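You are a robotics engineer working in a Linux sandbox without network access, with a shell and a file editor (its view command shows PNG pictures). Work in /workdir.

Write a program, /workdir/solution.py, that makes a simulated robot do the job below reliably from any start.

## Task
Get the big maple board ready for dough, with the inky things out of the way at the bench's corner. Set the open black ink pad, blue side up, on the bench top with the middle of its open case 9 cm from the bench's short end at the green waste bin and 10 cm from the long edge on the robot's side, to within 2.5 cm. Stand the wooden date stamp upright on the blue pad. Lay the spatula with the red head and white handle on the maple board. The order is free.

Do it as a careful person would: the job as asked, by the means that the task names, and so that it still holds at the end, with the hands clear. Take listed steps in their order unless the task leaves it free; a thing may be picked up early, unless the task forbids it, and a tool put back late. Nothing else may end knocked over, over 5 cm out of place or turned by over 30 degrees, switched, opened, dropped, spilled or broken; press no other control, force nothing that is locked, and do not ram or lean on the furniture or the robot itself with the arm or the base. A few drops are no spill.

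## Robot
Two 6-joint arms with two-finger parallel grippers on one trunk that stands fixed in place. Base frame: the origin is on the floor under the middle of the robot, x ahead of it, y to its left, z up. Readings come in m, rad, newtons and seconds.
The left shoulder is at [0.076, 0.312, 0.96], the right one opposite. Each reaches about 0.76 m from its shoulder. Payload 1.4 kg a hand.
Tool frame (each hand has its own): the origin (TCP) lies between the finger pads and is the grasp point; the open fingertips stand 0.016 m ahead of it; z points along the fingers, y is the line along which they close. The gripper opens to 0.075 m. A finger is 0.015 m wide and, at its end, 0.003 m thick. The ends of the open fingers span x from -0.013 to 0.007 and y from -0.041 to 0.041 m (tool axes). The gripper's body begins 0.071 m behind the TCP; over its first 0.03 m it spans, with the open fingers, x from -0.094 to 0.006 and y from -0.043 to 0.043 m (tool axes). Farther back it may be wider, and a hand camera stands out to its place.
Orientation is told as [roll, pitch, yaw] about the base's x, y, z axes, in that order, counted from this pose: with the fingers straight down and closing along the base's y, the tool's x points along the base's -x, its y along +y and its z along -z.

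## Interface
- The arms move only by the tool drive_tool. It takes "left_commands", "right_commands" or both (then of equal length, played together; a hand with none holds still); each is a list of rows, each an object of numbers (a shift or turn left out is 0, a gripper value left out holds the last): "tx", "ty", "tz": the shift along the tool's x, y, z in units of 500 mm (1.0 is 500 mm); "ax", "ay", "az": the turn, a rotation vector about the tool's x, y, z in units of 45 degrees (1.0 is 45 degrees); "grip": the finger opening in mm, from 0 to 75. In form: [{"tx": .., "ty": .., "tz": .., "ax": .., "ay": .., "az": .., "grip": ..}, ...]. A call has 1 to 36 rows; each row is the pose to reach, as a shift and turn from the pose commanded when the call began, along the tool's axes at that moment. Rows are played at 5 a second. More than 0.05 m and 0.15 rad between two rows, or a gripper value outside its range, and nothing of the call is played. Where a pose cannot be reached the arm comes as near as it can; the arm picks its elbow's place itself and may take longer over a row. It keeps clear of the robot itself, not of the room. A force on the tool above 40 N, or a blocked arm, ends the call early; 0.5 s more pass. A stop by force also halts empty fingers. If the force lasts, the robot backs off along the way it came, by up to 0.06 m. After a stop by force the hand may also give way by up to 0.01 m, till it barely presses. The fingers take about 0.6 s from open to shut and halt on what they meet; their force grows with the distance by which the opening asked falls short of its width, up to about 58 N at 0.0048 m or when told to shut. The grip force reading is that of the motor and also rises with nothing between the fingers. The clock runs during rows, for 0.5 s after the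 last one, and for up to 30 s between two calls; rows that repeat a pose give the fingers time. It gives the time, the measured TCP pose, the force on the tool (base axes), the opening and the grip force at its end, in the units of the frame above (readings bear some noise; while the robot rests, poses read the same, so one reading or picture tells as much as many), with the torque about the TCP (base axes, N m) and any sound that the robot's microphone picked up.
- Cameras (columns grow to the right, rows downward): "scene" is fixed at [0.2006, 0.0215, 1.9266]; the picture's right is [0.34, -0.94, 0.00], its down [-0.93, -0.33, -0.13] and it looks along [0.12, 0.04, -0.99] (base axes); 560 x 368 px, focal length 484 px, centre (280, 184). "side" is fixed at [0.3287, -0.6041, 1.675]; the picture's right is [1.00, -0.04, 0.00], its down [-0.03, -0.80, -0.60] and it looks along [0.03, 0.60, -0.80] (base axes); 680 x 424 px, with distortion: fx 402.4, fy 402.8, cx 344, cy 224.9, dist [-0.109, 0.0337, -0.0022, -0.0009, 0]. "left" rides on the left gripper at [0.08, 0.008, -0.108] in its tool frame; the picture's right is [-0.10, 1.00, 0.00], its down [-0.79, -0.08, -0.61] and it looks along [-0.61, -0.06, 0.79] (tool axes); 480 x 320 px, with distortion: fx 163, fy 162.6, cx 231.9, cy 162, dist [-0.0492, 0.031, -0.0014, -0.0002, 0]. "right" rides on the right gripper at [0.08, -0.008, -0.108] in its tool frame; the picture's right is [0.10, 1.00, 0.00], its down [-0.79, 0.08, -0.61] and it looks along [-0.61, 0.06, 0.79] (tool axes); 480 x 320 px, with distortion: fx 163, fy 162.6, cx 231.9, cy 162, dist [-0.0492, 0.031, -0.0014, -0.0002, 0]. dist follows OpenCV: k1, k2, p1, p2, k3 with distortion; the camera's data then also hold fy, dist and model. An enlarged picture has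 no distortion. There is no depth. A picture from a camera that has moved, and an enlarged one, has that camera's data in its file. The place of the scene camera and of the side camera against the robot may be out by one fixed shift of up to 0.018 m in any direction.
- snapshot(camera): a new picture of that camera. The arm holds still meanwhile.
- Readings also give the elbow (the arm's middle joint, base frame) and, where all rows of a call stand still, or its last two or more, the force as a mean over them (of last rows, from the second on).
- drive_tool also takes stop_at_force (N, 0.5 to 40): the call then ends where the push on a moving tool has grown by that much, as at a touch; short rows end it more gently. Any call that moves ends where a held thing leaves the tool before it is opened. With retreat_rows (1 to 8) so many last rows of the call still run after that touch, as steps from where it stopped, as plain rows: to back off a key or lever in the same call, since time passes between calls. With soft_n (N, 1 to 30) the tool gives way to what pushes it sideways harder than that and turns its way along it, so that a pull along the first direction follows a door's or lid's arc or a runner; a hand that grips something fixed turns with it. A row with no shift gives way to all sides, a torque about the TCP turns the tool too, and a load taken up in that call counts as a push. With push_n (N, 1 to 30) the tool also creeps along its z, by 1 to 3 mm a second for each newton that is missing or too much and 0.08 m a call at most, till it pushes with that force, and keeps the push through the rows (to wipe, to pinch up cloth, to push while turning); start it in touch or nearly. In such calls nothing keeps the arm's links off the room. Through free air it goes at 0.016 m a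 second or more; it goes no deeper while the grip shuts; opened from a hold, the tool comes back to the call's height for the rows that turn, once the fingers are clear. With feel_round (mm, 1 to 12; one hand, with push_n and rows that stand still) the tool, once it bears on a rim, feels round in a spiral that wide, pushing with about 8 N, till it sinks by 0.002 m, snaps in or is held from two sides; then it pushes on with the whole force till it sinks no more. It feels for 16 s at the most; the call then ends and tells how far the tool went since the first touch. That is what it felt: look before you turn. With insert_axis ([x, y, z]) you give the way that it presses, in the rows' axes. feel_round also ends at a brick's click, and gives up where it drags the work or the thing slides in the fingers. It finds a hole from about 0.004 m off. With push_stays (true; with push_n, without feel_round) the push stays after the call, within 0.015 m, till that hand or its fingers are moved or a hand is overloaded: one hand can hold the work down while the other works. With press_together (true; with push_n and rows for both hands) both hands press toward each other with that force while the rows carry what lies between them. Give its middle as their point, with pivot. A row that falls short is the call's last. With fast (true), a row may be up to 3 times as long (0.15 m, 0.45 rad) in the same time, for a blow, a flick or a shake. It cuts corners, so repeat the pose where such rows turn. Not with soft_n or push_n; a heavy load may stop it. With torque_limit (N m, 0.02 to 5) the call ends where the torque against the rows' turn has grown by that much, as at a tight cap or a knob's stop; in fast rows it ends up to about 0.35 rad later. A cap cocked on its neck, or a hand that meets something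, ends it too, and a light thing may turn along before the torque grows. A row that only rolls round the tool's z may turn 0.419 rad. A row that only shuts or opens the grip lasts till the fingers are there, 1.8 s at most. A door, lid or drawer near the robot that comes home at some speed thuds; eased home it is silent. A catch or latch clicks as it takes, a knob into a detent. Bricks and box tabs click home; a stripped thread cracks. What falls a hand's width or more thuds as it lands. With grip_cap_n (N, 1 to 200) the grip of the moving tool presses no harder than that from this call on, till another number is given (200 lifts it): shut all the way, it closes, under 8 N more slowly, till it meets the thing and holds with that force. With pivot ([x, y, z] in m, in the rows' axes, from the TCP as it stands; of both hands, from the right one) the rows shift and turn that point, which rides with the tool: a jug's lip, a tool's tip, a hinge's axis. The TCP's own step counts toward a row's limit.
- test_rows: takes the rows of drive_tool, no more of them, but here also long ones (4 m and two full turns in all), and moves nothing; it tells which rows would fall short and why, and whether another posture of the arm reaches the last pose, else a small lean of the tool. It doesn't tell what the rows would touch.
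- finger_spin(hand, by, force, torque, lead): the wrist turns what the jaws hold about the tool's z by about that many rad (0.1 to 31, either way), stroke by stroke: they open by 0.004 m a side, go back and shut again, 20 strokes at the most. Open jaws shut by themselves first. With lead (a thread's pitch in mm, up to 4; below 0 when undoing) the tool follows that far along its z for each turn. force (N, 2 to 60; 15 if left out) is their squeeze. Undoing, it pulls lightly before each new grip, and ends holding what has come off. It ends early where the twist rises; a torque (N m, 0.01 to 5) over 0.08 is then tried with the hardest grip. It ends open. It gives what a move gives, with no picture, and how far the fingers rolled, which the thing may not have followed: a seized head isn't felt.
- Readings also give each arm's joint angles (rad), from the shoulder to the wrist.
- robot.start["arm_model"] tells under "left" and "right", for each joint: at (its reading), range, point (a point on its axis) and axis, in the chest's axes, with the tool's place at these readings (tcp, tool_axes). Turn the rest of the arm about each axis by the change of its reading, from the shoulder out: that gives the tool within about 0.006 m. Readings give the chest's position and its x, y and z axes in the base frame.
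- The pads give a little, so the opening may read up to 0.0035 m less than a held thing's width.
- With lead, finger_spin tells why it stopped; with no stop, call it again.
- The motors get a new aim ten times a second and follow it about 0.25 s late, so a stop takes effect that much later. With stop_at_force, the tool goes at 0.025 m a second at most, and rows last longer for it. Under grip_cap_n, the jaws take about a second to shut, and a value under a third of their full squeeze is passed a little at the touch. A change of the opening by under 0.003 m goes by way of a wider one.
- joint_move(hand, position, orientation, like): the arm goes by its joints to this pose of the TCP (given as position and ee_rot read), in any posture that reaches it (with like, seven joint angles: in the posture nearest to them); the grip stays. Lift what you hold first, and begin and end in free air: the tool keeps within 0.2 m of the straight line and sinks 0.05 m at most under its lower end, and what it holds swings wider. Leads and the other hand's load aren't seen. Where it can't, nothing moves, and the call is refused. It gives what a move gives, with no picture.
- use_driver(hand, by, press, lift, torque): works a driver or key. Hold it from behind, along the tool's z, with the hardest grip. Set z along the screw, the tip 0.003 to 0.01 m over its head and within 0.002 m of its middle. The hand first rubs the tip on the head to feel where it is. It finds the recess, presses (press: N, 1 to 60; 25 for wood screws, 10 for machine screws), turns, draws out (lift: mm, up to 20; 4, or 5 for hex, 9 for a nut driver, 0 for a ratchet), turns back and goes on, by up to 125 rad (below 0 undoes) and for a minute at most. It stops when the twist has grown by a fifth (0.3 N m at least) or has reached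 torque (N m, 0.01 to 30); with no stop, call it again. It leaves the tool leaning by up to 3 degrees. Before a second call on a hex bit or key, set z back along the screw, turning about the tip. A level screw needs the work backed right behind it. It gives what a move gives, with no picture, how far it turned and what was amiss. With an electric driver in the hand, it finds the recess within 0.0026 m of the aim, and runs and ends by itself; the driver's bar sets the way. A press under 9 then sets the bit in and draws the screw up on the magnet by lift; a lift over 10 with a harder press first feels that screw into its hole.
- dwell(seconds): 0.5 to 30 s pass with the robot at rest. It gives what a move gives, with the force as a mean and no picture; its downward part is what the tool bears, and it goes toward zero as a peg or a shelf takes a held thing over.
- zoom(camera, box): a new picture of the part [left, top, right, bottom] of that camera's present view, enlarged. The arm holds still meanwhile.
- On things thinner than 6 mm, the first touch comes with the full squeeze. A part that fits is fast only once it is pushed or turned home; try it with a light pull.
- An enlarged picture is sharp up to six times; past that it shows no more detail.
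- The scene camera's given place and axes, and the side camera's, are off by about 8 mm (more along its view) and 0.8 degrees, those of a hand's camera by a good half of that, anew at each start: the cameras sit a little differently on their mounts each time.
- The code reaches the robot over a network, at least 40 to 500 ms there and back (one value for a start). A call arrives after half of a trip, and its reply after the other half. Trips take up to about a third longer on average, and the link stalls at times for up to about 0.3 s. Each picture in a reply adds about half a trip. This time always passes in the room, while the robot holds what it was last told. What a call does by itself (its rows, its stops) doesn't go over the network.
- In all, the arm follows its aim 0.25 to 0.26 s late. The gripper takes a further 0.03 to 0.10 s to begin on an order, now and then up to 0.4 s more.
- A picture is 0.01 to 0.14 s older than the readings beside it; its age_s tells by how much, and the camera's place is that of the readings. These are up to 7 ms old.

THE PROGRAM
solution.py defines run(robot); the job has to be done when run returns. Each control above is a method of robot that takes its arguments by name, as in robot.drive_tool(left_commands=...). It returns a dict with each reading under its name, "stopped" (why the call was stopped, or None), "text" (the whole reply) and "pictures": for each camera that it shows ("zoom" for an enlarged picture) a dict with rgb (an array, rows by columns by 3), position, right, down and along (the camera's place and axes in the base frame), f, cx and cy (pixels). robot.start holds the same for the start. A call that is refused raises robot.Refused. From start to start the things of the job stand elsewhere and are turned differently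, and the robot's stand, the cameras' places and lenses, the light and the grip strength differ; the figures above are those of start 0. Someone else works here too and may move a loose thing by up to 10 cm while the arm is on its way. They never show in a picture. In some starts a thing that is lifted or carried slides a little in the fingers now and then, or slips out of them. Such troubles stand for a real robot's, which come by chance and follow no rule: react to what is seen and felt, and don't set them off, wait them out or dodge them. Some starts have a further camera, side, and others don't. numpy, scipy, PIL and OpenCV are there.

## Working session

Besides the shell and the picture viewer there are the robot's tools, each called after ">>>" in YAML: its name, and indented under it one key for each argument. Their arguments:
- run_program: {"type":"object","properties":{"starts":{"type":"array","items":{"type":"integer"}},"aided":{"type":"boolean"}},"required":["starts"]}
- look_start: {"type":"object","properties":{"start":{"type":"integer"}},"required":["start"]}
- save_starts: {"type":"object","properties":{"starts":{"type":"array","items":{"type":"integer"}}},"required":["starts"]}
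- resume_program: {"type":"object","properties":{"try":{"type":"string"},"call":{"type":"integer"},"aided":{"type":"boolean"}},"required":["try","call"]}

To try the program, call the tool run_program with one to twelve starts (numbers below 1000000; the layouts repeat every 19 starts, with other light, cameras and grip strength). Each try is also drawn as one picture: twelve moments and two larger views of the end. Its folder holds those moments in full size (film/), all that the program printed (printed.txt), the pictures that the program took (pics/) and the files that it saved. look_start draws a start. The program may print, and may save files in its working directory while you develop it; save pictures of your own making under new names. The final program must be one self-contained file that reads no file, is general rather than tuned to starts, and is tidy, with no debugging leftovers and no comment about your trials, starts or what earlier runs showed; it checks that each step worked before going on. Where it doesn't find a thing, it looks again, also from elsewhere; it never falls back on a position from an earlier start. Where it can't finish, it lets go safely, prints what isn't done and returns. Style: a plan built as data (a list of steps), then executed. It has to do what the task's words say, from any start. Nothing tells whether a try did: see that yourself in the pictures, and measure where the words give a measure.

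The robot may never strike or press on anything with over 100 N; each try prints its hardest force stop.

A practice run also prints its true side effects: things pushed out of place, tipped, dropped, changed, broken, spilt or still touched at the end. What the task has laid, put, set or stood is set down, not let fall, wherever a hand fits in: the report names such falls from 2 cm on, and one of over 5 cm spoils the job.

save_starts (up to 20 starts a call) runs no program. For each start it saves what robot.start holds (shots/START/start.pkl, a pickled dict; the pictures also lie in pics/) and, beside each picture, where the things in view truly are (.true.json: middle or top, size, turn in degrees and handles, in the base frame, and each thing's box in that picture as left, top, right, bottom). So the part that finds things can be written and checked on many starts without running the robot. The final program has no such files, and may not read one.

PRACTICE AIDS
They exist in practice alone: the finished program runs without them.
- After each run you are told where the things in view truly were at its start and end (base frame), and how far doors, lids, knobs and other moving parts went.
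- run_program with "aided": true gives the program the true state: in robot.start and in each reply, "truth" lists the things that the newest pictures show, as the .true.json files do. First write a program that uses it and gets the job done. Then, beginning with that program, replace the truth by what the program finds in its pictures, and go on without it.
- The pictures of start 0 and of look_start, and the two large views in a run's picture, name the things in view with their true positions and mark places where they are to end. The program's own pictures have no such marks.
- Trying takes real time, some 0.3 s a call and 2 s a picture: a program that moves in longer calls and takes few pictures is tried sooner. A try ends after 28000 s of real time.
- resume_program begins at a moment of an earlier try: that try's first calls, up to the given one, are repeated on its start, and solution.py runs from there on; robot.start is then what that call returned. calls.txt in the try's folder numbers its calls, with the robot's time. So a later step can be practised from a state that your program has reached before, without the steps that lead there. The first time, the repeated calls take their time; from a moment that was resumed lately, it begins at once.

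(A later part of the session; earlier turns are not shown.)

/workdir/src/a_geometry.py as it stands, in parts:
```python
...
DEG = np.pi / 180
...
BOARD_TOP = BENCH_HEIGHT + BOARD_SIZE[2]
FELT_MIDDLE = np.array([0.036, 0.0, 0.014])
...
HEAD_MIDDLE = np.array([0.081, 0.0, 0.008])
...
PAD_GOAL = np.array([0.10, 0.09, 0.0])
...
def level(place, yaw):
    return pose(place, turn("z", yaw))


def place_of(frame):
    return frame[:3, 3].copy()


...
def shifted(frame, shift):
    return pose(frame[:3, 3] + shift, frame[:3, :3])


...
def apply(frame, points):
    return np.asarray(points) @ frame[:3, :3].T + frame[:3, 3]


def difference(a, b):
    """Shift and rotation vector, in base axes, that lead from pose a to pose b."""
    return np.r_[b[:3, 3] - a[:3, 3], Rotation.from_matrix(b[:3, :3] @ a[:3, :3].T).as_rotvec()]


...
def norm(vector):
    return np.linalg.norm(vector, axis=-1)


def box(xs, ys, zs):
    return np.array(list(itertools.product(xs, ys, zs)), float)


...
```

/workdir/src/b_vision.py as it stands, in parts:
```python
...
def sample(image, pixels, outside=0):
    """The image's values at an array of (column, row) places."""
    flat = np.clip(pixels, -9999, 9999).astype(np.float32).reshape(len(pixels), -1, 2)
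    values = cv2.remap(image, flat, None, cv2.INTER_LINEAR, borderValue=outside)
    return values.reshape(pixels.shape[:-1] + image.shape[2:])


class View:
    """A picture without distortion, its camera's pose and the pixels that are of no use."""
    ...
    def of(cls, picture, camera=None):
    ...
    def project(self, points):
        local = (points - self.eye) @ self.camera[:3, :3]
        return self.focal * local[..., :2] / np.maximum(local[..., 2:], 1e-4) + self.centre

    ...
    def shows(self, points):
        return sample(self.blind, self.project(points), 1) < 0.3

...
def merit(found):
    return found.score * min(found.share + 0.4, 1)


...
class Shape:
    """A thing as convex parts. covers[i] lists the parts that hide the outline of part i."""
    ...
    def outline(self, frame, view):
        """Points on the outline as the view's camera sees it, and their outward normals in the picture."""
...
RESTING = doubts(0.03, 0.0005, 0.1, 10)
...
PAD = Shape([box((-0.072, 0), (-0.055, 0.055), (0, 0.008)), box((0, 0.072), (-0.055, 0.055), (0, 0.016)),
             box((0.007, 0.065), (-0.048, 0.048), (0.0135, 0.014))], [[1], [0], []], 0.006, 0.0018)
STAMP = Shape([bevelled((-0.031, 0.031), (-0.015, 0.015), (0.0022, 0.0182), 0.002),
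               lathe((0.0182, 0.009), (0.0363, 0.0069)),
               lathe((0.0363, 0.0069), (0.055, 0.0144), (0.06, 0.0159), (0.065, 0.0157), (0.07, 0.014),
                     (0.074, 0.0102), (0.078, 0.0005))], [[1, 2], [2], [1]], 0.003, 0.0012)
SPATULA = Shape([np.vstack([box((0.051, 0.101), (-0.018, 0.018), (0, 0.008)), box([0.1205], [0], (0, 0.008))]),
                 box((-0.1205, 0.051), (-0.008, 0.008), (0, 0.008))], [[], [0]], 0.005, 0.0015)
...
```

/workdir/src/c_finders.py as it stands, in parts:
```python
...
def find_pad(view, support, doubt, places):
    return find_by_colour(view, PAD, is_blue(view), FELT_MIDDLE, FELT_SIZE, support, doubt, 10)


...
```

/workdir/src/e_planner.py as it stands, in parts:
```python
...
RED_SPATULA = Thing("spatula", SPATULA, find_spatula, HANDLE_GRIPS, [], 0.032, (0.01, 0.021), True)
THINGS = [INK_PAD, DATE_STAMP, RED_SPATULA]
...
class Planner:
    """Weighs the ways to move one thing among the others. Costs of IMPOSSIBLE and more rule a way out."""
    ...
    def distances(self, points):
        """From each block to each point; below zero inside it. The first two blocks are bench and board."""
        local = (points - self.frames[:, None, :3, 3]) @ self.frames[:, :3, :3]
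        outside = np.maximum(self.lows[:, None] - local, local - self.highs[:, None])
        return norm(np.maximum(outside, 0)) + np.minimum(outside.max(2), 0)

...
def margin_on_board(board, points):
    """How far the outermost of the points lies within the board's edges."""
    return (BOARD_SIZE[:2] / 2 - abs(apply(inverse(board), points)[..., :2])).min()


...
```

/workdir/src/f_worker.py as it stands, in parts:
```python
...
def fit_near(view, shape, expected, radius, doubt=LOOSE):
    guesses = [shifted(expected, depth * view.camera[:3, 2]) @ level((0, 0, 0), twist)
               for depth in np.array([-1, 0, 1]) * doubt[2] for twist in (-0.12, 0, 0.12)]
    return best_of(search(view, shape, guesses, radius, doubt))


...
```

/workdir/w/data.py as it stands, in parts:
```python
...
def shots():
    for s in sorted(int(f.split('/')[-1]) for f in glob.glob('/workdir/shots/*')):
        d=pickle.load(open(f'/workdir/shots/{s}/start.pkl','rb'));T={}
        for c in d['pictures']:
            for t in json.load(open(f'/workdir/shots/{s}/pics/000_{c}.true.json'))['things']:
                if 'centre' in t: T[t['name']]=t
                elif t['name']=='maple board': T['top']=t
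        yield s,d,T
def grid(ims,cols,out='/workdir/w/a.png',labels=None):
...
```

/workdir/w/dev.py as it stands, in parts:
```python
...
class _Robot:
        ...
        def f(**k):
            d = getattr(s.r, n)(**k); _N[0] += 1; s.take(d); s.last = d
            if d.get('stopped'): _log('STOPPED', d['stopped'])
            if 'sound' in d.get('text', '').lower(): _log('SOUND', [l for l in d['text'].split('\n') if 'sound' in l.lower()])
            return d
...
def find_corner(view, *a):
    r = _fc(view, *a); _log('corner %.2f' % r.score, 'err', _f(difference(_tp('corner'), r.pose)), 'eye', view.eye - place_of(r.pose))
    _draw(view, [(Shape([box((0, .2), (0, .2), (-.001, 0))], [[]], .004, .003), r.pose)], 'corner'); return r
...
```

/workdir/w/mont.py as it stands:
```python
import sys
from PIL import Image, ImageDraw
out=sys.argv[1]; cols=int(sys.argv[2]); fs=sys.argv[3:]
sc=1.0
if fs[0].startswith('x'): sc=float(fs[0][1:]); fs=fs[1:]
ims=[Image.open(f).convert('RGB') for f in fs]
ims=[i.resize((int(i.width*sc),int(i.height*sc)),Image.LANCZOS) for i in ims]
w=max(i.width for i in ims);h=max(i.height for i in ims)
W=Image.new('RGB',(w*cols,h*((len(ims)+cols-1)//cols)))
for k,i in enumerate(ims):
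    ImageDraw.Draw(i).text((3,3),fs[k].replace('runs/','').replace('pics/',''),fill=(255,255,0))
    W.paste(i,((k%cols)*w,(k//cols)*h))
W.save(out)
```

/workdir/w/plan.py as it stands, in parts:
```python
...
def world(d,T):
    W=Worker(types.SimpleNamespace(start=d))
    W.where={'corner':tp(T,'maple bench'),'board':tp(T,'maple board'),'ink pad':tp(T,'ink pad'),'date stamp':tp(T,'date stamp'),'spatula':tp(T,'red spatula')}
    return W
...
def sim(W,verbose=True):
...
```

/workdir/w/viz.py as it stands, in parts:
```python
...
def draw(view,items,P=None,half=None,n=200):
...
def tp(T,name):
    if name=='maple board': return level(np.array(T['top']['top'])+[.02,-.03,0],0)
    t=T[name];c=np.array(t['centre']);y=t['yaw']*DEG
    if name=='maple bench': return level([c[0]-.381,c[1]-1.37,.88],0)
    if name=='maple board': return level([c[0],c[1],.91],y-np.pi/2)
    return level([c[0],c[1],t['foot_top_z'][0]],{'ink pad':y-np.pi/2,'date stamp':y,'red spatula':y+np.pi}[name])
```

View /tmp/m.png

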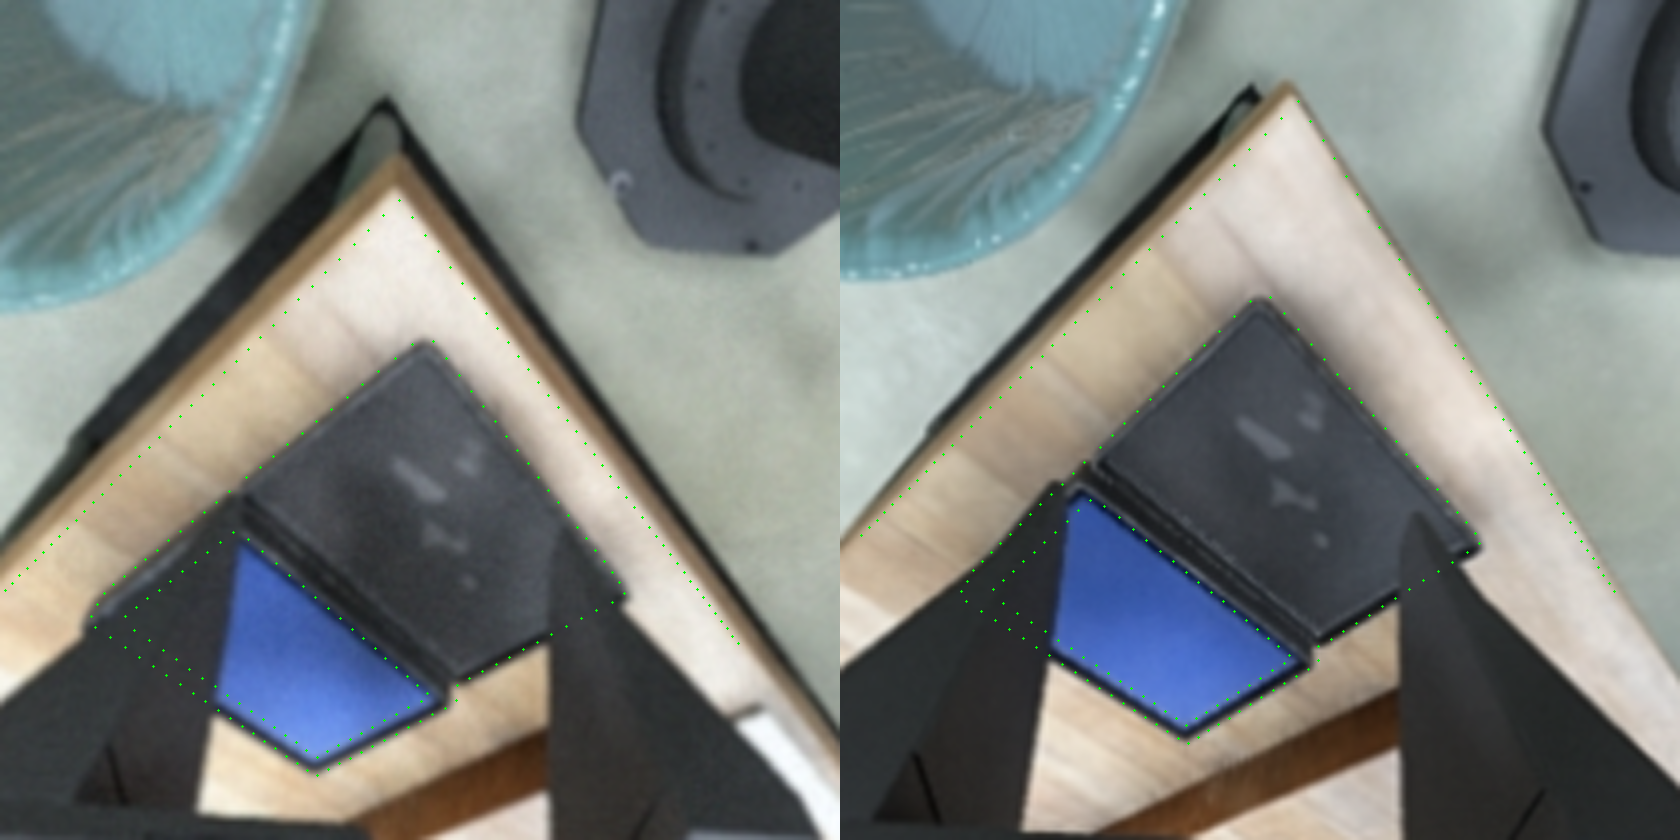

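```bash
cd /workdir && cat w/data.py; grep -h -A1 -E "corner 0" runs/014_start{33,7,5}/log.txt | grep -E "corner|GAUGE" | cut -c1-120; cat > w/t.py <<'EOF'
import sys; sys.path.insert(0,'w')
from viz import *
import json, pickle
np.set_printoptions(precision=3, suppress=True, linewidth=170)
rows=[]
for d in sorted(_g.glob('shots/*')):
    try: S=pickle.load(open(d+'/start.pkl','rb'))
    except Exception: continue
    tj=json.load(open(_g.glob(d+'/pics/*scene*.true.json')[0]))
    T={t['name']:t for t in (tj if isinstance(tj,list) else tj['things'])}
    if 'maple bench' not in T or 'ink pad' not in T: continue
    v=View.of(S['pictures']['scene'])
    pad=find_pad(v,lambda p:BOARD_TOP,RESTING,None)
    c=tp(T,'maple bench'); f=find_corner(v,place_of(c)+[-.03,.08,0],.25)
    if merit(pad)<.8 or f.score<.6: continue
    e=(place_of(f.pose)-place_of(c))-(place_of(pad.pose)-place_of(tp(T,'ink pad')))
    rows.append([*(e[:2]*1000),*((place_of(c)-v.eye)[:2]/(v.eye[2]-.88))])
rows=np.array(rows); rows=rows[np.argsort(rows[:,2])]
print(len(rows)); 
for ch in np.array_split(rows,6): print('slope %.2f'%ch[:,2].mean(), 'ex', ch[:,0].round(), 'ey', ch[:,1].round())
EOF
python3 w/t.py
```

```text
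import pickle,glob,json,numpy as np,cv2
from PIL import Image
np.set_printoptions(precision=4,suppress=True,linewidth=170)
def sets():
    for f in sorted(glob.glob('/workdir/runs/00[78]*/data.pkl')):
        D={}
        for e in pickle.load(open(f,'rb')):
            t=e['tag']
            if t=='tips': t+='_'+e['hand'][0]
            D[t]=e
        yield int(f.split('start')[1].split('/')[0]),D
def shots():
    for s in sorted(int(f.split('/')[-1]) for f in glob.glob('/workdir/shots/*')):
        d=pickle.load(open(f'/workdir/shots/{s}/start.pkl','rb'));T={}
        for c in d['pictures']:
            for t in json.load(open(f'/workdir/shots/{s}/pics/000_{c}.true.json'))['things']:
                if 'centre' in t: T[t['name']]=t
                elif t['name']=='maple board': T['top']=t
        yield s,d,T
def grid(ims,cols,out='/workdir/w/a.png',labels=None):
    h=max(i.shape[0] for i in ims);w=max(i.shape[1] for i in ims)
    W=np.zeros((h*((len(ims)+cols-1)//cols),w*cols,3),np.uint8)
    for k,i in enumerate(ims):
        if i.ndim==2: i=np.dstack([np.clip(i*255.,0,255).astype(np.uint8)]*3)
        i=np.ascontiguousarray(i).copy()
        if labels: cv2.putText(i,str(labels[k]),(2,12),0,.45,(255,0,255),1)
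        W[k//cols*h:k//cols*h+i.shape[0],k%cols*w:k%cols*w+i.shape[1]]=i
    Image.fromarray(W).save(out)
[7] corner 0.45 err (-4 9 0 | 0.0 0.0 1.0) eye [0.093 0.425 1.005]
[10] corner 0.53 err (-11 -13 0 | 0.0 0.0 0.0) eye [-0.022  0.1    0.185]
[12] corner 0.88 err (-14 -8 0 | 0.0 0.0 -1.0) eye [-0.017  0.038  0.181]
[14] corner 0.94 err (-14 -6 0 | 0.0 0.0 -3.0) eye [-0.003 -0.01   0.181]
[63] corner 0.93 err (-4 -7 0 | 0.0 0.0 1.0) eye [-0.012 -0.01   0.179]
[63] GAUGE [-5. -2. -0.] true [-11.  -9.   0.]
[7] corner 0.69 err (-1 -3 0 | 0.0 0.0 1.0) eye [0.343 0.623 0.963]
[10] corner 0.93 err (4 -7 0 | 0.0 0.0 2.0) eye [-0.014  0.002  0.178]
[62] corner 0.89 err (-3 1 0 | 0.0 0.0 0.0) eye [ 0.004 -0.006  0.191]
[62] GAUGE [1. 1. 0.] true [ 2. -4.  0.]
[7] corner 0.81 err (-0 -1 0 | 0.0 0.0 0.0) eye [0.352 0.396 0.934]
[10] corner 0.90 err (1 -4 0 | 0.0 0.0 0.0) eye [ 0.004 -0.004  0.181]
[55] corner 0.90 err (4 -3 0 | 0.0 0.0 1.0) eye [-0.    -0.     0.195]
[55] GAUGE [101.  34.   0.] true [90. 24.  0.]
[97] corner 0.91 err (6 2 0 | 0.0 0.0 1.0) eye [ 0.    -0.01   0.187]
[97] GAUGE [-8. -3.  0.] true [-9. -8.  0.]Traceback (most recent call last):
  File "/workdir/w/t.py", line 6, in <module>
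    for d in sorted(_g.glob('shots/*')):
                    ^^
NameError: name '_g' is not defined
```

```bash
cd /workdir && cat > w/t.py <<'EOF'
from viz import *
rows=[]
for s,S,T in shots():
    if 'maple bench' not in T or 'ink pad' not in T: continue
    v=View.of(S['pictures']['scene'])
    pad=find_pad(v,lambda p:BOARD_TOP,RESTING,None)
    c=tp(T,'maple bench'); f=find_corner(v,place_of(c)+[-.03,.08,0],.25)
    if merit(pad)<.8 or f.score<.6: continue
    e=(place_of(f.pose)-place_of(c))-(place_of(pad.pose)-place_of(tp(T,'ink pad')))
    rows.append([*(e[:2]*1000),*((place_of(c)-v.eye)[:2]/(v.eye[2]-.88))])
rows=np.array(rows); rows=rows[np.argsort(rows[:,2])]
print(len(rows)); 
for ch in np.array_split(rows,6): print('slope %.2f'%ch[:,2].mean(), 'ex', ch[:,0].round(), 'ey', ch[:,1].round())
EOF
python3 w/t.py
```

```text
45
slope -0.26 ex [ 2. -1. -3.  3.  4. -2. -1.  3.] ey [-10.   1.   8.  -4.   8.   3.   0.   6.]
slope -0.10 ex [-6. -1.  1.  8.  0. -1. -2. -5.] ey [-1. -5. -4.  3. -3. -2.  6. -0.]
slope -0.01 ex [14. -4.  3. -3. -9. -1. -2. -2.] ey [-9.  4.  4. -6.  4. -3.  2. -4.]
slope 0.04 ex [-6. -0. -2. -8. -3. -4.  4.] ey [ 4. -1.  2.  2.  1.  1. -0.]
slope 0.10 ex [-4.  4. -6. -4. -4.  0. -5.] ey [ -2.   2.   3.   2.  -5. -13. 399.]
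slope 0.18 ex [ -5.  -5.  -4. -10.  -7.  -7.  -9.] ey [  6.  -9. -12.  -3.   5.  -4.  -4.]
```

```bash
cd /workdir && cat > w/t.py <<'EOF'
from viz import *
n=0
for s,S,T in shots():
    if 'maple bench' not in T: continue
    v=View.of(S['pictures']['scene']); c=tp(T,'maple bench'); g=shifted(c,PAD_GOAL); n+=1
    a=v.shows(PAD.outline(g,v)[0]).mean(); b=v.shows(STAMP.outline(g@level(FELT_MIDDLE,np.pi/2),v)[0]).mean()
    if a<1 or b<1: print(s,s%19,round(a,2),round(b,2),'side' in S['pictures'])
print(n)
EOF
python3 w/t.py; cat w/plan.py; sed -n 135,175p runs/014_start7/log.txt | cut -c1-10 >/dev/null; grep -E "^\[1(4[0-9]|5[0-5])\]" runs/014_start7/log.txt | cut -c1-170
```

```text
62 5 0.99 1.0 True
60
from viz import *
import types,sys
def world(d,T):
    W=Worker(types.SimpleNamespace(start=d))
    W.where={'corner':tp(T,'maple bench'),'board':tp(T,'maple board'),'ink pad':tp(T,'ink pad'),'date stamp':tp(T,'date stamp'),'spatula':tp(T,'red spatula')}
    return W
def desc(F):
    z=F[:3,2];return 'h%.0f l%.0f r%.0f'%(np.arctan2(-F[0,1],F[1,1])/DEG,np.arccos(-z[2]*.99999)/DEG,np.arcsin(F[2,1])/DEG)
def sim(W,verbose=True):
    ok=True
    for st in PLAN:
        for k in range(4):
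            t0=time.time()
            try: c,g=W.choose(st.thing,st.goals,None)
            except Trouble as e: print('   !!',e,place_of(W.where[st.thing.name]));ok=False;break
            P=Planner(W.where,st.thing);S=W.where[st.thing.name];cost,way=P.best_way(c.arm,c.grip,S,c.goal)
            if verbose or cost>8: print('  ',st.thing.name[:4],c.arm.name[0],'%.1f'%c.cost,desc(S@c.grip),'>',desc(c.goal@c.grip),'relay' if g is not st.goals else '','way %.1f'%cost,'%.1fs'%(time.time()-t0),end=';')
            W.where[st.thing.name]=c.goal
            if st.holds(W.where): break
        else: print('  !! loops',st.words);ok=False
    return ok
if __name__=='__main__':
    for s,d,T in shots():
        if s>18: break
        if 'red spatula' not in T: print(s,'no spatula');continue
        print(s,end='');sim(world(d,T));print()
[140] sight spatula 0.91/0.67 err (-1 -11 0 | -0.0 0.0 -2.1) corr (-4 3 10 | -0.2 1.2 0.0) TRUE [0.461, 0.267, 0.884] yaw 89.0 tilt 0 z [0.88, 0.888]
[140] choose spatula left 3.9 [0.456 0.244 0.896] h-93 l32 r12 > [0.587 0.14  0.926] h-78 l32 r12 
[141]    play l 9 [0.456 0.256 0.93 ] h-93 l32 r13 lag (1 -1 4 | 0.5 -0.2 0.2) F [-2.7, -1.3, 2.6] gap 0.0325 0.1
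[142] sight spatula 0.91/0.86 err (-2 -24 0 | 0.0 0.0 -1.7) corr (-4 3 7 | -1.3 1.6 0.0) TRUE [0.461, 0.267, 0.884] yaw 89.0 tilt 0 z [0.88, 0.888]
[142] choose spatula left 4.0 [0.455 0.232 0.896] h-93 l32 r12 > [0.587 0.14  0.926] h-78 l32 r12 
[143]    play l 6 [0.46 0.23 0.91] h-93 l32 r14 lag (1 1 6 | -0.5 -0.5 -0.3) F [-0.1, 0.7, 2.4] gap 0.0325 0.1
[144]    play l 2 [0.458 0.228 0.904] h-93 l31 r14 lag (1 1 5 | -0.4 -0.5 0.0) F [0.4, 1.0, 1.2] gap 0.0325 0.1
[145] sight spatula 0.90/0.73 err (-2 -30 0 | 0.0 0.0 -2.0) corr (-4 3 7 | -1.7 1.9 0.0) TRUE [0.461, 0.267, 0.884] yaw 89.0 tilt 0 z [0.88, 0.888]
[145] choose spatula left 3.9 [0.455 0.225 0.896] h-93 l32 r12 > [0.587 0.14  0.926] h-78 l32 r12 
[146]    play l 2 [0.457 0.222 0.902] h-93 l31 r13 lag (-0 1 3 | -0.4 -0.2 -0.1) F [1.4, 0.7, 1.5] gap 0.0325 0.0
[147]    play l 2 [0.458 0.221 0.902] h-93 l31 r13 lag (-1 -0 1 | -0.4 0.1 -0.1) F [2.4, 0.2, 0.5] gap 0.0325 0.2
[148]    play l 2 [0.458 0.222 0.903] h-93 l31 r13 lag (-2 -1 -0 | -0.3 0.4 0.1) F [-3.3, 0.4, -0.4] gap 0.0325 0.2
[149] sight spatula 0.92/0.66 err (-2 -25 0 | -0.0 -0.0 -2.0) corr (-4 3 6 | -1.7 2.2 0.0) TRUE [0.461, 0.267, 0.884] yaw 89.0 tilt 0 z [0.88, 0.888]
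[149] choose spatula left 3.9 [0.455 0.231 0.896] h-93 l32 r12 > [0.587 0.14  0.926] h-78 l32 r12 
[150]    play l 4 [0.459 0.225 0.901] h-93 l31 r14 lag (-1 -3 7 | -0.5 0.3 0.1) F [3.1, -0.2, 4.8] gap 0.0325 0.6
[151]    play l 2 [0.459 0.225 0.901] h-93 l32 r14 lag (-1 -4 10 | -1.1 0.1 0.2) F [1.7, -0.7, 6.0] gap 0.0325 0.9
[152]    play l 2 [0.459 0.225 0.901] h-93 l32 r14 lag (-1 -5 14 | -1.2 0.1 0.2) F [0.6, -0.4, 8.3] gap 0.0325 0.4
[153]    play l 3 [0.459 0.225 0.901] h-93 l32 r14 lag (-1 -5 9 | -1.2 0.1 0.2) F [-1.2, -0.9, 3.2] gap 0.0325 0.0
[153] touched (0 -2 11 | -0.9 0.1 0.3)
[154]    play l 4 [0.463 0.225 0.904] h-93 l33 r16 lag (3 -5 12 | -1.3 -1.4 -0.2) F [-2.2, -1.8, 3.7] gap 0.0 42.0
[154] TROUBLE in transfer the fingers missed the spatula
[155]    play l 4 [0.471 0.224 0.908] h-94 l34 r18 lag (10 -6 15 | -1.6 -3.3 -0.5) F [-0.5, -0.6, 0.3] gap 0.0159 0.1
```

```bash
cd /workdir && grep -E "^\[1(2[5-9]|3[0-9]|5[6-9]|6[0-9]|7[0-9]|8[0-5])\]" runs/014_start7/log.txt | grep -v " play" | cut -c1-170; ls runs/014_start7/film; python3 w/mont.py /tmp/m.png 3 runs/014_start7/o14[0259]_*.jpg runs/014_start7/o17*_spat*.jpg
```

```text
[125] sight date stamp 0.86/1.00 err (0 7 -0 | 0.0 0.0 -175.2) corr (-1 7 -3 | 2.0 2.8 4.1) TRUE [0.572, -0.318, 0.933] yaw -89.0 tilt 0 z [0.894, 0.972]
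[125] DID date stamp
[128] spot ink pad scene 0.85/1.00 err (-5 -3 0 | -0.0 -0.0 0.3) TRUE [0.54, -0.314, 0.888] yaw 93.0 tilt 0 z [0.88, 0.896]
[129] spot date stamp scene 0.92/1.00 err (-3 1 0 | -0.0 -0.0 -178.9) TRUE [0.572, -0.318, 0.933] yaw -89.0 tilt 0 z [0.894, 0.972]
[129] spot spatula scene 0.87/1.00 err (-10 5 -0 | -0.0 0.0 0.8) TRUE [0.461, 0.267, 0.884] yaw 89.0 tilt 0 z [0.88, 0.888]
[129] choose spatula left 3.9 [0.448 0.258 0.896] h-90 l27 r12 > [0.554 0.138 0.926] h-90 l27 r12 
[131] sight spatula 0.91/0.79 err (-1 -4 0 | -0.0 -0.0 -2.6) corr (-4 3 13 | 1.4 0.9 0.0) TRUE [0.461, 0.267, 0.884] yaw 89.0 tilt 0 z [0.88, 0.888]
[131] choose spatula left 4.0 [0.456 0.252 0.896] h-94 l32 r12 > [0.587 0.14  0.926] h-79 l32 r12 
[133] sight spatula 0.89/0.84 err (-2 -8 0 | 0.0 0.0 -2.0) corr (-4 3 5 | 0.6 0.9 0.0) TRUE [0.461, 0.267, 0.884] yaw 89.0 tilt 0 z [0.88, 0.888]
[133] choose spatula left 4.0 [0.456 0.247 0.896] h-93 l32 r12 > [0.587 0.14  0.926] h-78 l32 r12 
[137] sight spatula 0.88/0.86 err (-3 -27 0 | 0.0 0.0 -1.9) corr (-4 3 5 | -1.3 1.8 0.0) TRUE [0.461, 0.267, 0.884] yaw 89.0 tilt 0 z [0.88, 0.888]
[137] choose spatula left 4.0 [0.454 0.229 0.896] h-93 l32 r12 > [0.587 0.14  0.926] h-78 l32 r12 
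[158] spot ink pad scene 0.85/1.00 err (-5 -3 -0 | -0.0 -0.0 0.3) TRUE [0.54, -0.314, 0.888] yaw 93.0 tilt 0 z [0.88, 0.896]
[159] spot date stamp scene 0.92/1.00 err (-3 1 0 | -0.0 -0.0 -178.9) TRUE [0.572, -0.318, 0.933] yaw -89.0 tilt 0 z [0.894, 0.972]
[159] spot spatula scene 0.86/1.00 err (-10 4 0 | -0.0 0.0 1.6) TRUE [0.465, 0.266, 0.884] yaw 97.0 tilt 0 z [0.88, 0.888]
[159] choose spatula left 3.6 [0.454 0.26  0.895] h-81 l38 r12 > [0.586 0.091 0.925] h-81 l38 r12 
[161] sight spatula 0.89/0.74 err (-5 -7 0 | -0.0 0.0 -1.7) corr (-4 3 11 | 0.2 2.9 0.0) TRUE [0.465, 0.266, 0.884] yaw 97.0 tilt 0 z [0.88, 0.888]
[161] choose spatula left 3.3 [0.458 0.249 0.895] h-85 l38 r12 > [0.585 0.091 0.925] h-85 l38 r12 
[164] sight spatula 0.88/0.79 err (-1 -14 0 | 0.0 0.0 -1.7) corr (-4 3 5 | 0.0 2.6 0.0) TRUE [0.465, 0.266, 0.884] yaw 97.0 tilt 0 z [0.88, 0.888]
[164] choose spatula left 3.5 [0.462 0.242 0.895] h-85 l38 r12 > [0.585 0.091 0.925] h-85 l38 r12 
[169] sight spatula 0.89/0.83 err (2 -34 0 | 0.0 0.0 -1.4) corr (-4 3 3 | -2.2 2.1 0.0) TRUE [0.465, 0.266, 0.884] yaw 97.0 tilt 0 z [0.88, 0.888]
[169] choose spatula left 3.8 [0.465 0.223 0.894] h-84 l43 r12 > [0.585 0.093 0.924] h-84 l43 r12 
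[172] sight spatula 0.89/0.86 err (1 -31 0 | -0.0 -0.0 -1.0) corr (-4 3 4 | -2.3 2.7 0.0) TRUE [0.465, 0.266, 0.884] yaw 97.0 tilt 0 z [0.88, 0.888]
[172] choose spatula left 3.7 [0.464 0.226 0.894] h-84 l43 r12 > [0.585 0.093 0.924] h-84 l43 r12 
[175] sight spatula 0.88/0.58 err (-1 -8 0 | -0.0 0.0 -1.5) corr (-4 3 2 | -0.4 2.3 0.0) TRUE [0.465, 0.266, 0.884] yaw 97.0 tilt 0 z [0.88, 0.888]
[175] choose spatula left 3.6 [0.462 0.25  0.894] h-84 l43 r12 > [0.585 0.093 0.924] h-84 l43 r12 
[178] sight spatula 0.89/0.69 err (-2 -18 -0 | 0.0 0.0 -0.8) corr (-4 3 6 | -1.5 2.2 0.0) TRUE [0.465, 0.266, 0.884] yaw 97.0 tilt 0 z [0.88, 0.888]
[178] choose spatula left 3.6 [0.461 0.239 0.894] h-84 l43 r12 > [0.585 0.093 0.924] h-84 l43 r12 
[180] sight spatula 0.88/0.85 err (-2 -15 0 | -0.0 -0.0 -1.3) corr (-4 3 3 | -0.7 2.7 0.0) TRUE [0.465, 0.266, 0.884] yaw 97.0 tilt 0 z [0.88, 0.888]
[180] choose spatula left 3.6 [0.461 0.243 0.894] h-84 l43 r12 > [0.585 0.093 0.924] h-84 l43 r12 
[183] sight spatula 0.89/0.68 err (-1 -11 0 | -0.0 -0.0 -1.5) corr (-4 3 2 | -0.4 2.4 0.0) TRUE [0.465, 0.266, 0.884] yaw 97.0 tilt 0 z [0.88, 0.888]
[183] choose spatula left 3.6 [0.462 0.247 0.894] h-85 l43 r12 > [0.585 0.093 0.924] h-85 l43 r12 
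00_0s.png
01_25s.png
02_43s.png
03_68s.png
04_95s.png
05_111s.png
06_148s.png
07_170s.png
08_214s.png
09_255s.png
10_294s.png
11_339s.png
```

View /tmp/m.png

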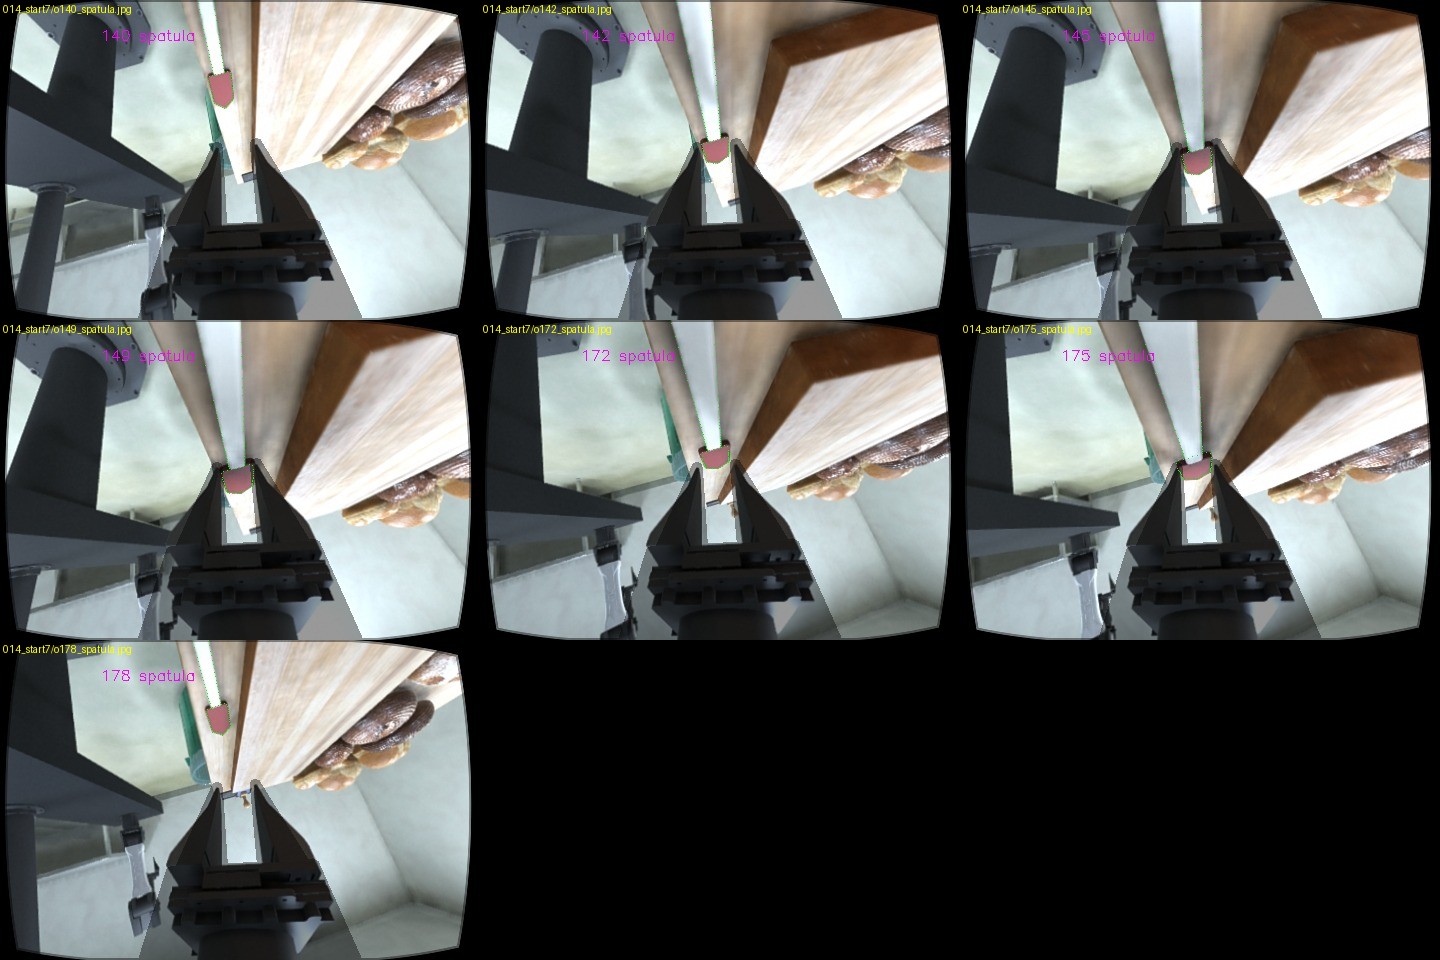

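```bash
cd /workdir && cat >> w/viz.py <<'EOF'
def recs(pattern, thing=None):
    for f in sorted(glob.glob(f'/workdir/runs/{pattern}/rec.pkl')):
        for r in pickle.load(open(f,'rb')):
            if thing is None or r['thing']==thing:
                r['run']=f.split('/')[-2]; r['v']=View(*r['view'][:4], r['view'][4].astype(np.float32)); yield r
def fd(v): return '(' + ' '.join('%.0f' % x for x in v[:3] * 1000) + '|' + ' '.join('%.0f' % x for x in v[3:] / DEG) + ')'
EOF
cat > w/t.py <<'EOF'
from viz import *
head=lambda zs: np.vstack([box((0.051, 0.101), (-0.018, 0.018), zs), box([0.1205], [0], zs)])
S2=Shape([head((0,.008)),box((-0.1205, 0.051), (-0.008, 0.008), (0, 0.008)),head((.0075,.008))], [[1], [0],[]], 0.005, 0.0015)
S3=Shape([head((0,.008)),box((-0.1205, 0.051), (-0.008, 0.008), (0, 0.008)),head((.0075,.008))], [[1], [2],[]], 0.003, 0.0015)
ims=[]
for r in recs('014*','spatula'):
    v=r['v']; t=tp(r['truth'],'red spatula'); out=[]
    for S in (SPATULA,S2,S3):
        f=fit_near(v,S,r['expected'],.04); out.append('%.2f %s'%(f.score,fd(difference(t,f.pose))))
    print(r['run'][4:],r['n'],*out)
    if r['n'] in (133,137,142,169,172,180) and r['run'].endswith('t7'): ims.append(draw(v,[(S3,f.pose)],apply(f.pose,HEAD_MIDDLE),.04,400))
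grid(ims,3)
EOF
python3 w/t.py
```

```text
start0 93 0.87 (-26 -14 -2|-2 1 3) 0.86 (-25 -13 1|-1 1 3) 0.86 (-25 -13 1|-1 2 3)
start0 95 0.88 (-23 -9 2|-0 2 3) 0.88 (-23 -9 0|-0 0 3) 0.87 (-23 -9 1|-0 0 3)
start0 98 0.86 (-21 -9 -1|-0 1 3) 0.87 (-21 -9 -1|-0 1 3) 0.87 (-21 -9 -1|-0 1 3)
start0 123 0.88 (-16 -5 -3|1 0 3) 0.88 (-16 -5 -3|1 -0 3) 0.87 (-16 -5 -2|1 0 3)
start33 141 0.77 (3 -10 15|-2 1 -1) 0.79 (3 -10 13|-2 1 -1) 0.80 (3 -11 14|-4 1 -1)
start33 143 0.84 (2 -11 -9|0 0 1) 0.83 (2 -11 -10|0 1 1) 0.85 (2 -10 -3|-4 -2 1)
start33 145 0.84 (0 -13 3|-1 -1 1) 0.83 (0 -13 -1|1 -1 1) 0.82 (1 -13 -0|1 -1 1)
start33 148 0.84 (-3 -15 -3|1 -0 1) 0.84 (-3 -15 -3|1 -0 1) 0.84 (-3 -15 -3|1 -1 1)
start33 150 0.83 (-3 -16 -2|1 -1 1) 0.84 (-3 -16 -2|2 -1 1) 0.83 (-3 -16 -2|2 -1 1)
start33 175 0.86 (-3 -5 -9|3 0 1) 0.86 (-2 -3 -5|2 2 1) 0.86 (-3 -4 -7|3 2 1)
start5 137 0.89 (3 4 -11|1 -0 -2) 0.89 (3 5 -9|1 -1 -2) 0.88 (3 6 -8|2 -2 -2)
start5 139 0.89 (1 0 7|1 -0 -2) 0.88 (1 1 8|1 -0 -2) 0.87 (1 1 9|1 -1 -2)
start5 142 0.87 (1 -1 1|0 0 -3) 0.87 (1 -1 1|-0 0 -3) 0.87 (1 -1 2|-0 -0 -2)
start5 167 0.94 (-0 -0 -2|0 1 -2) 0.93 (-0 -0 -2|0 1 -2) 0.92 (-0 0 -2|0 1 -2)
start7 131 0.91 (2 -9 -12|-1 -1 -3) 0.90 (2 -4 -11|-3 -1 -3) 0.90 (2 -6 -12|-3 -2 -3)
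start7 133 0.89 (-2 -8 7|1 0 -2) 0.92 (-1 -4 8|0 0 -2) 0.92 (-1 -5 7|0 0 -2)
start7 137 0.88 (-2 -26 1|2 -1 -2) 0.93 (-2 -9 2|0 0 -2) 0.92 (-2 -6 3|0 -0 -2)
start7 140 0.91 (-3 -15 -6|-1 1 -2) 0.88 (-3 -7 -4|-4 0 -2) 0.89 (-3 -4 -1|-3 0 -2)
start7 142 0.91 (-2 -23 3|1 -0 -2) 0.93 (-2 -8 4|-1 0 -2) 0.92 (-2 -7 4|-1 0 -2)
start7 145 0.90 (-2 -30 -0|0 -0 -2) 0.94 (-1 -9 1|-2 0 -2) 0.94 (-1 -9 2|-2 0 -2)
start7 149 0.92 (-2 -25 1|0 -0 -2) 0.92 (-2 -23 2|-0 -1 -2) 0.87 (-2 -23 2|-0 -1 -2)
start7 161 0.89 (-3 -13 -3|-2 -1 -2) 0.89 (-3 -10 -2|-3 -1 -2) 0.89 (-3 -11 -3|-3 -1 -2)
start7 164 0.88 (-1 -14 5|0 0 -2) 0.91 (-2 -12 5|-0 1 -2) 0.91 (-2 -9 6|-0 0 -2)
start7 169 0.89 (2 -33 2|2 1 -1) 0.94 (-1 -8 3|0 1 -2) 0.94 (-1 -6 4|0 0 -2)
start7 172 0.89 (2 -31 -1|0 -1 -1) 0.91 (-0 -9 -1|-2 0 -1) 0.92 (-0 -8 -1|-3 0 -1)
start7 175 0.88 (-1 -9 1|-2 0 -1) 0.92 (-1 -10 1|-2 0 -1) 0.93 (-1 -8 1|-2 1 -1)
start7 178 0.89 (-3 -15 -5|1 0 -1) 0.87 (-3 -7 -6|-2 -0 -1) 0.88 (-3 -6 -6|-2 0 -1)
start7 180 0.88 (-1 -15 3|-1 -0 -1) 0.91 (-1 -12 3|-1 -0 -1) 0.92 (-2 -11 3|-1 -0 -1)
start7 183 0.89 (-1 -11 1|-0 0 -2) 0.94 (-1 -10 1|-0 0 -2) 0.94 (-1 -9 1|-0 0 -2)
start7 207 0.88 (-1 -8 4|-0 -0 -2) 0.91 (-1 -8 3|-1 0 -2) 0.92 (-1 -4 4|-0 -0 -2)
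```

View /workdir/w/a.png

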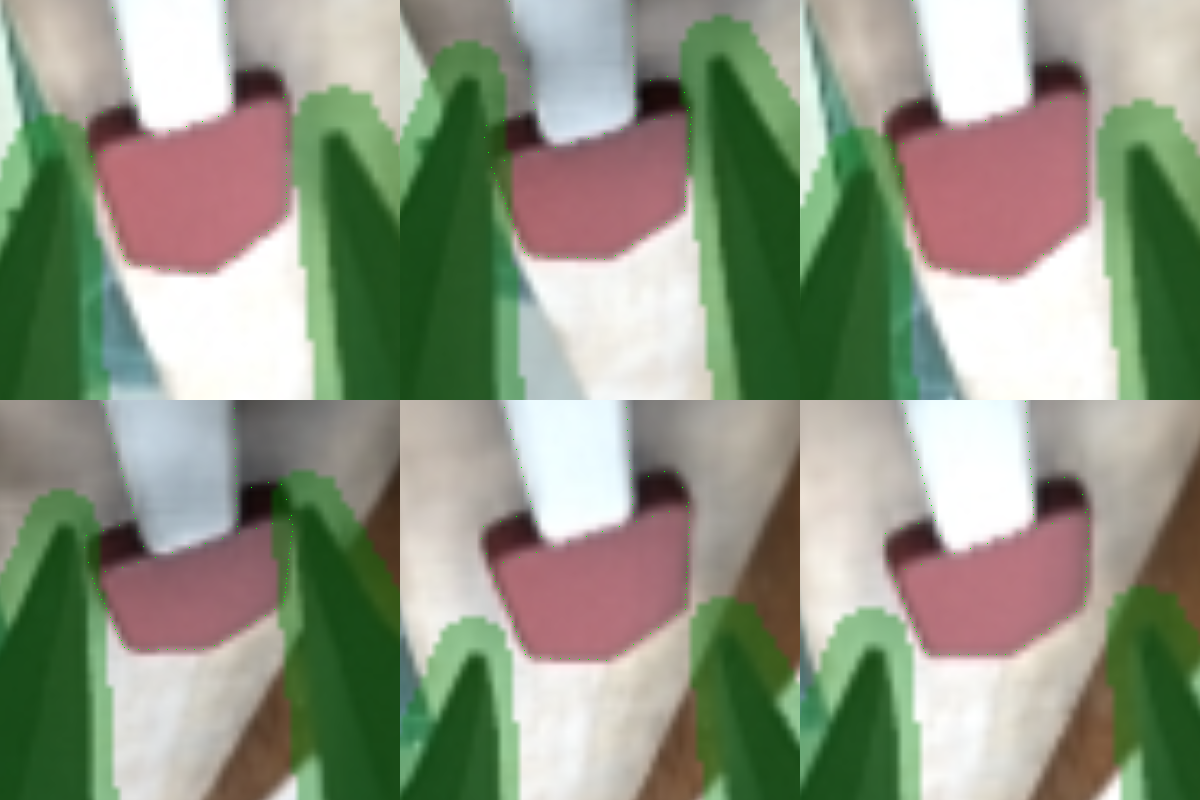

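```bash
cd /workdir && cat > w/t.py <<'EOF'
from viz import *
head=lambda zs: np.vstack([box((0.051, 0.101), (-0.018, 0.018), zs), box([0.1205], [0], zs)])
S3=Shape([head((0,.008)),box((-0.1205, 0.051), (-0.008, 0.008), (0, 0.008)),head((.0075,.008))], [[1], [2],[]], 0.003, 0.0015)
ims=[]
for r in recs('014*','spatula'):
    if (r['run'][9:],r['n']) not in (('0',95),('0',123),('5',139),('5',167),('7',133),('7',207),('33',145),('7',140)): continue
    v=r['v']; f=fit_near(v,S3,r['expected'],.04)
    xs=np.arange(.04,.135,.00025); ys=np.arange(-.03,.03,.00025)
    P=apply(f.pose,np.stack(np.meshgrid(xs,ys,[.008],indexing='xy'),-1)[:,:,0])
    im=sample(v.rgb,v.project(P)).copy()
    for x in (.051,.101,.1205): im[::4,int((x-.04)/.00025)]=(0,0,255)
    for y in (-.018,0,.018): im[int((y+.03)/.00025),::4]=(0,0,255)
    ims.append(im)
grid(ims,4)
EOF
python3 w/t.py
```

```text
(no output)
```

View /workdir/w/a.png

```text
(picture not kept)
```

```bash
cd /workdir && git status >/dev/null 2>&1; mkdir -p bak && cp -r src bak/src_014 && grep -n "SPATULA = " -A2 src/b_vision.py && grep -n "set_by_hand\|trusted_camera" src/*.py | wc -l
```

```text
227:SPATULA = Shape([np.vstack([box((0.051, 0.101), (-0.018, 0.018), (0, 0.008)), box([0.1205], [0], (0, 0.008))]),
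228-                 box((-0.1205, 0.051), (-0.008, 0.008), (0, 0.008))], [[], [0]], 0.005, 0.0015)
229-
10
```

```bash
cd /workdir && cat > w/dist.py <<'EOF'
from plan import *
rng=np.random.default_rng(int(sys.argv[1]))
def poly(W,t): 
    s=t.shape; return apply(W.where[t.name],box(*np.linspace(s.low,s.high,12).T[:2],[0]))
L=[(s,d,T) for s,d,T in shots() if 'red spatula' in T and 'maple bench' in T and 'date stamp' in T and 'ink pad' in T and 'top' in T]
seen=set(); L=[x for x in L if not (x[0]%19 in seen or seen.add(x[0]%19))]
n=bad=0
for rep in range(int(sys.argv[2])):
  for s,d,T in L:
    W=world(d,T); t=THINGS[rng.integers(3)]; P0=W.where[t.name]
    for _ in range(300):
        a=rng.uniform(0,2*np.pi); sh=rng.uniform(.03,.1)*np.array([np.cos(a),np.sin(a),0]); W.where[t.name]=shifted(P0,sh); p=poly(W,t)
        gap=min(norm(p[:,None,:2]-poly(W,o)[None,:,:2]).min() for o in THINGS if o is not t)
        pl=Planner(W.where,t)
        if t is RED_SPATULA: ok=pl.distances(p+[0,0,.005])[1:4].min()>.015 and (p[:,0]>W.where['corner'][0,3]-.005).all()
        else: ok=margin_on_board(W.where['board'],p)>0
        if ok and gap>.02: break
    else: continue
    e=rng.normal(0,.008,3)*[1,1,.5]
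    for arm in W.arms: arm.correction[:3]=e; arm.correction[3:]=rng.normal(0,2*DEG,3)
    n+=1; print(f'\n{s%19} {t.name} {sh[:2].round(3)} gap {gap:.3f}',end='')
    bad+=not sim(W,False)
print('\n',n,bad)
EOF
(timeout 560 python3 w/dist.py 1 5 > /tmp/d1.txt & timeout 560 python3 w/dist.py 2 5 > /tmp/d2.txt; wait); cat /tmp/d1.txt /tmp/d2.txt | awk 'length>50 || NF==2' | cut -c1-220
```

```text
5 date stamp [-0.042 -0.012] gap 0.043   ink  r 1.4 h-0 l34 r0 > h-0 l34 r0  way 8.1 0.4s;
5 date stamp [-0.054 -0.008] gap 0.039   ink  r 1.5 h-0 l50 r0 > h-0 l50 r0  way 10.0 0.4s;
 95 0
5 date stamp [-0.048 -0.008] gap 0.039   ink  r 1.9 h-0 l50 r0 > h-0 l50 r0  way 8.8 0.3s;
 95 0
```

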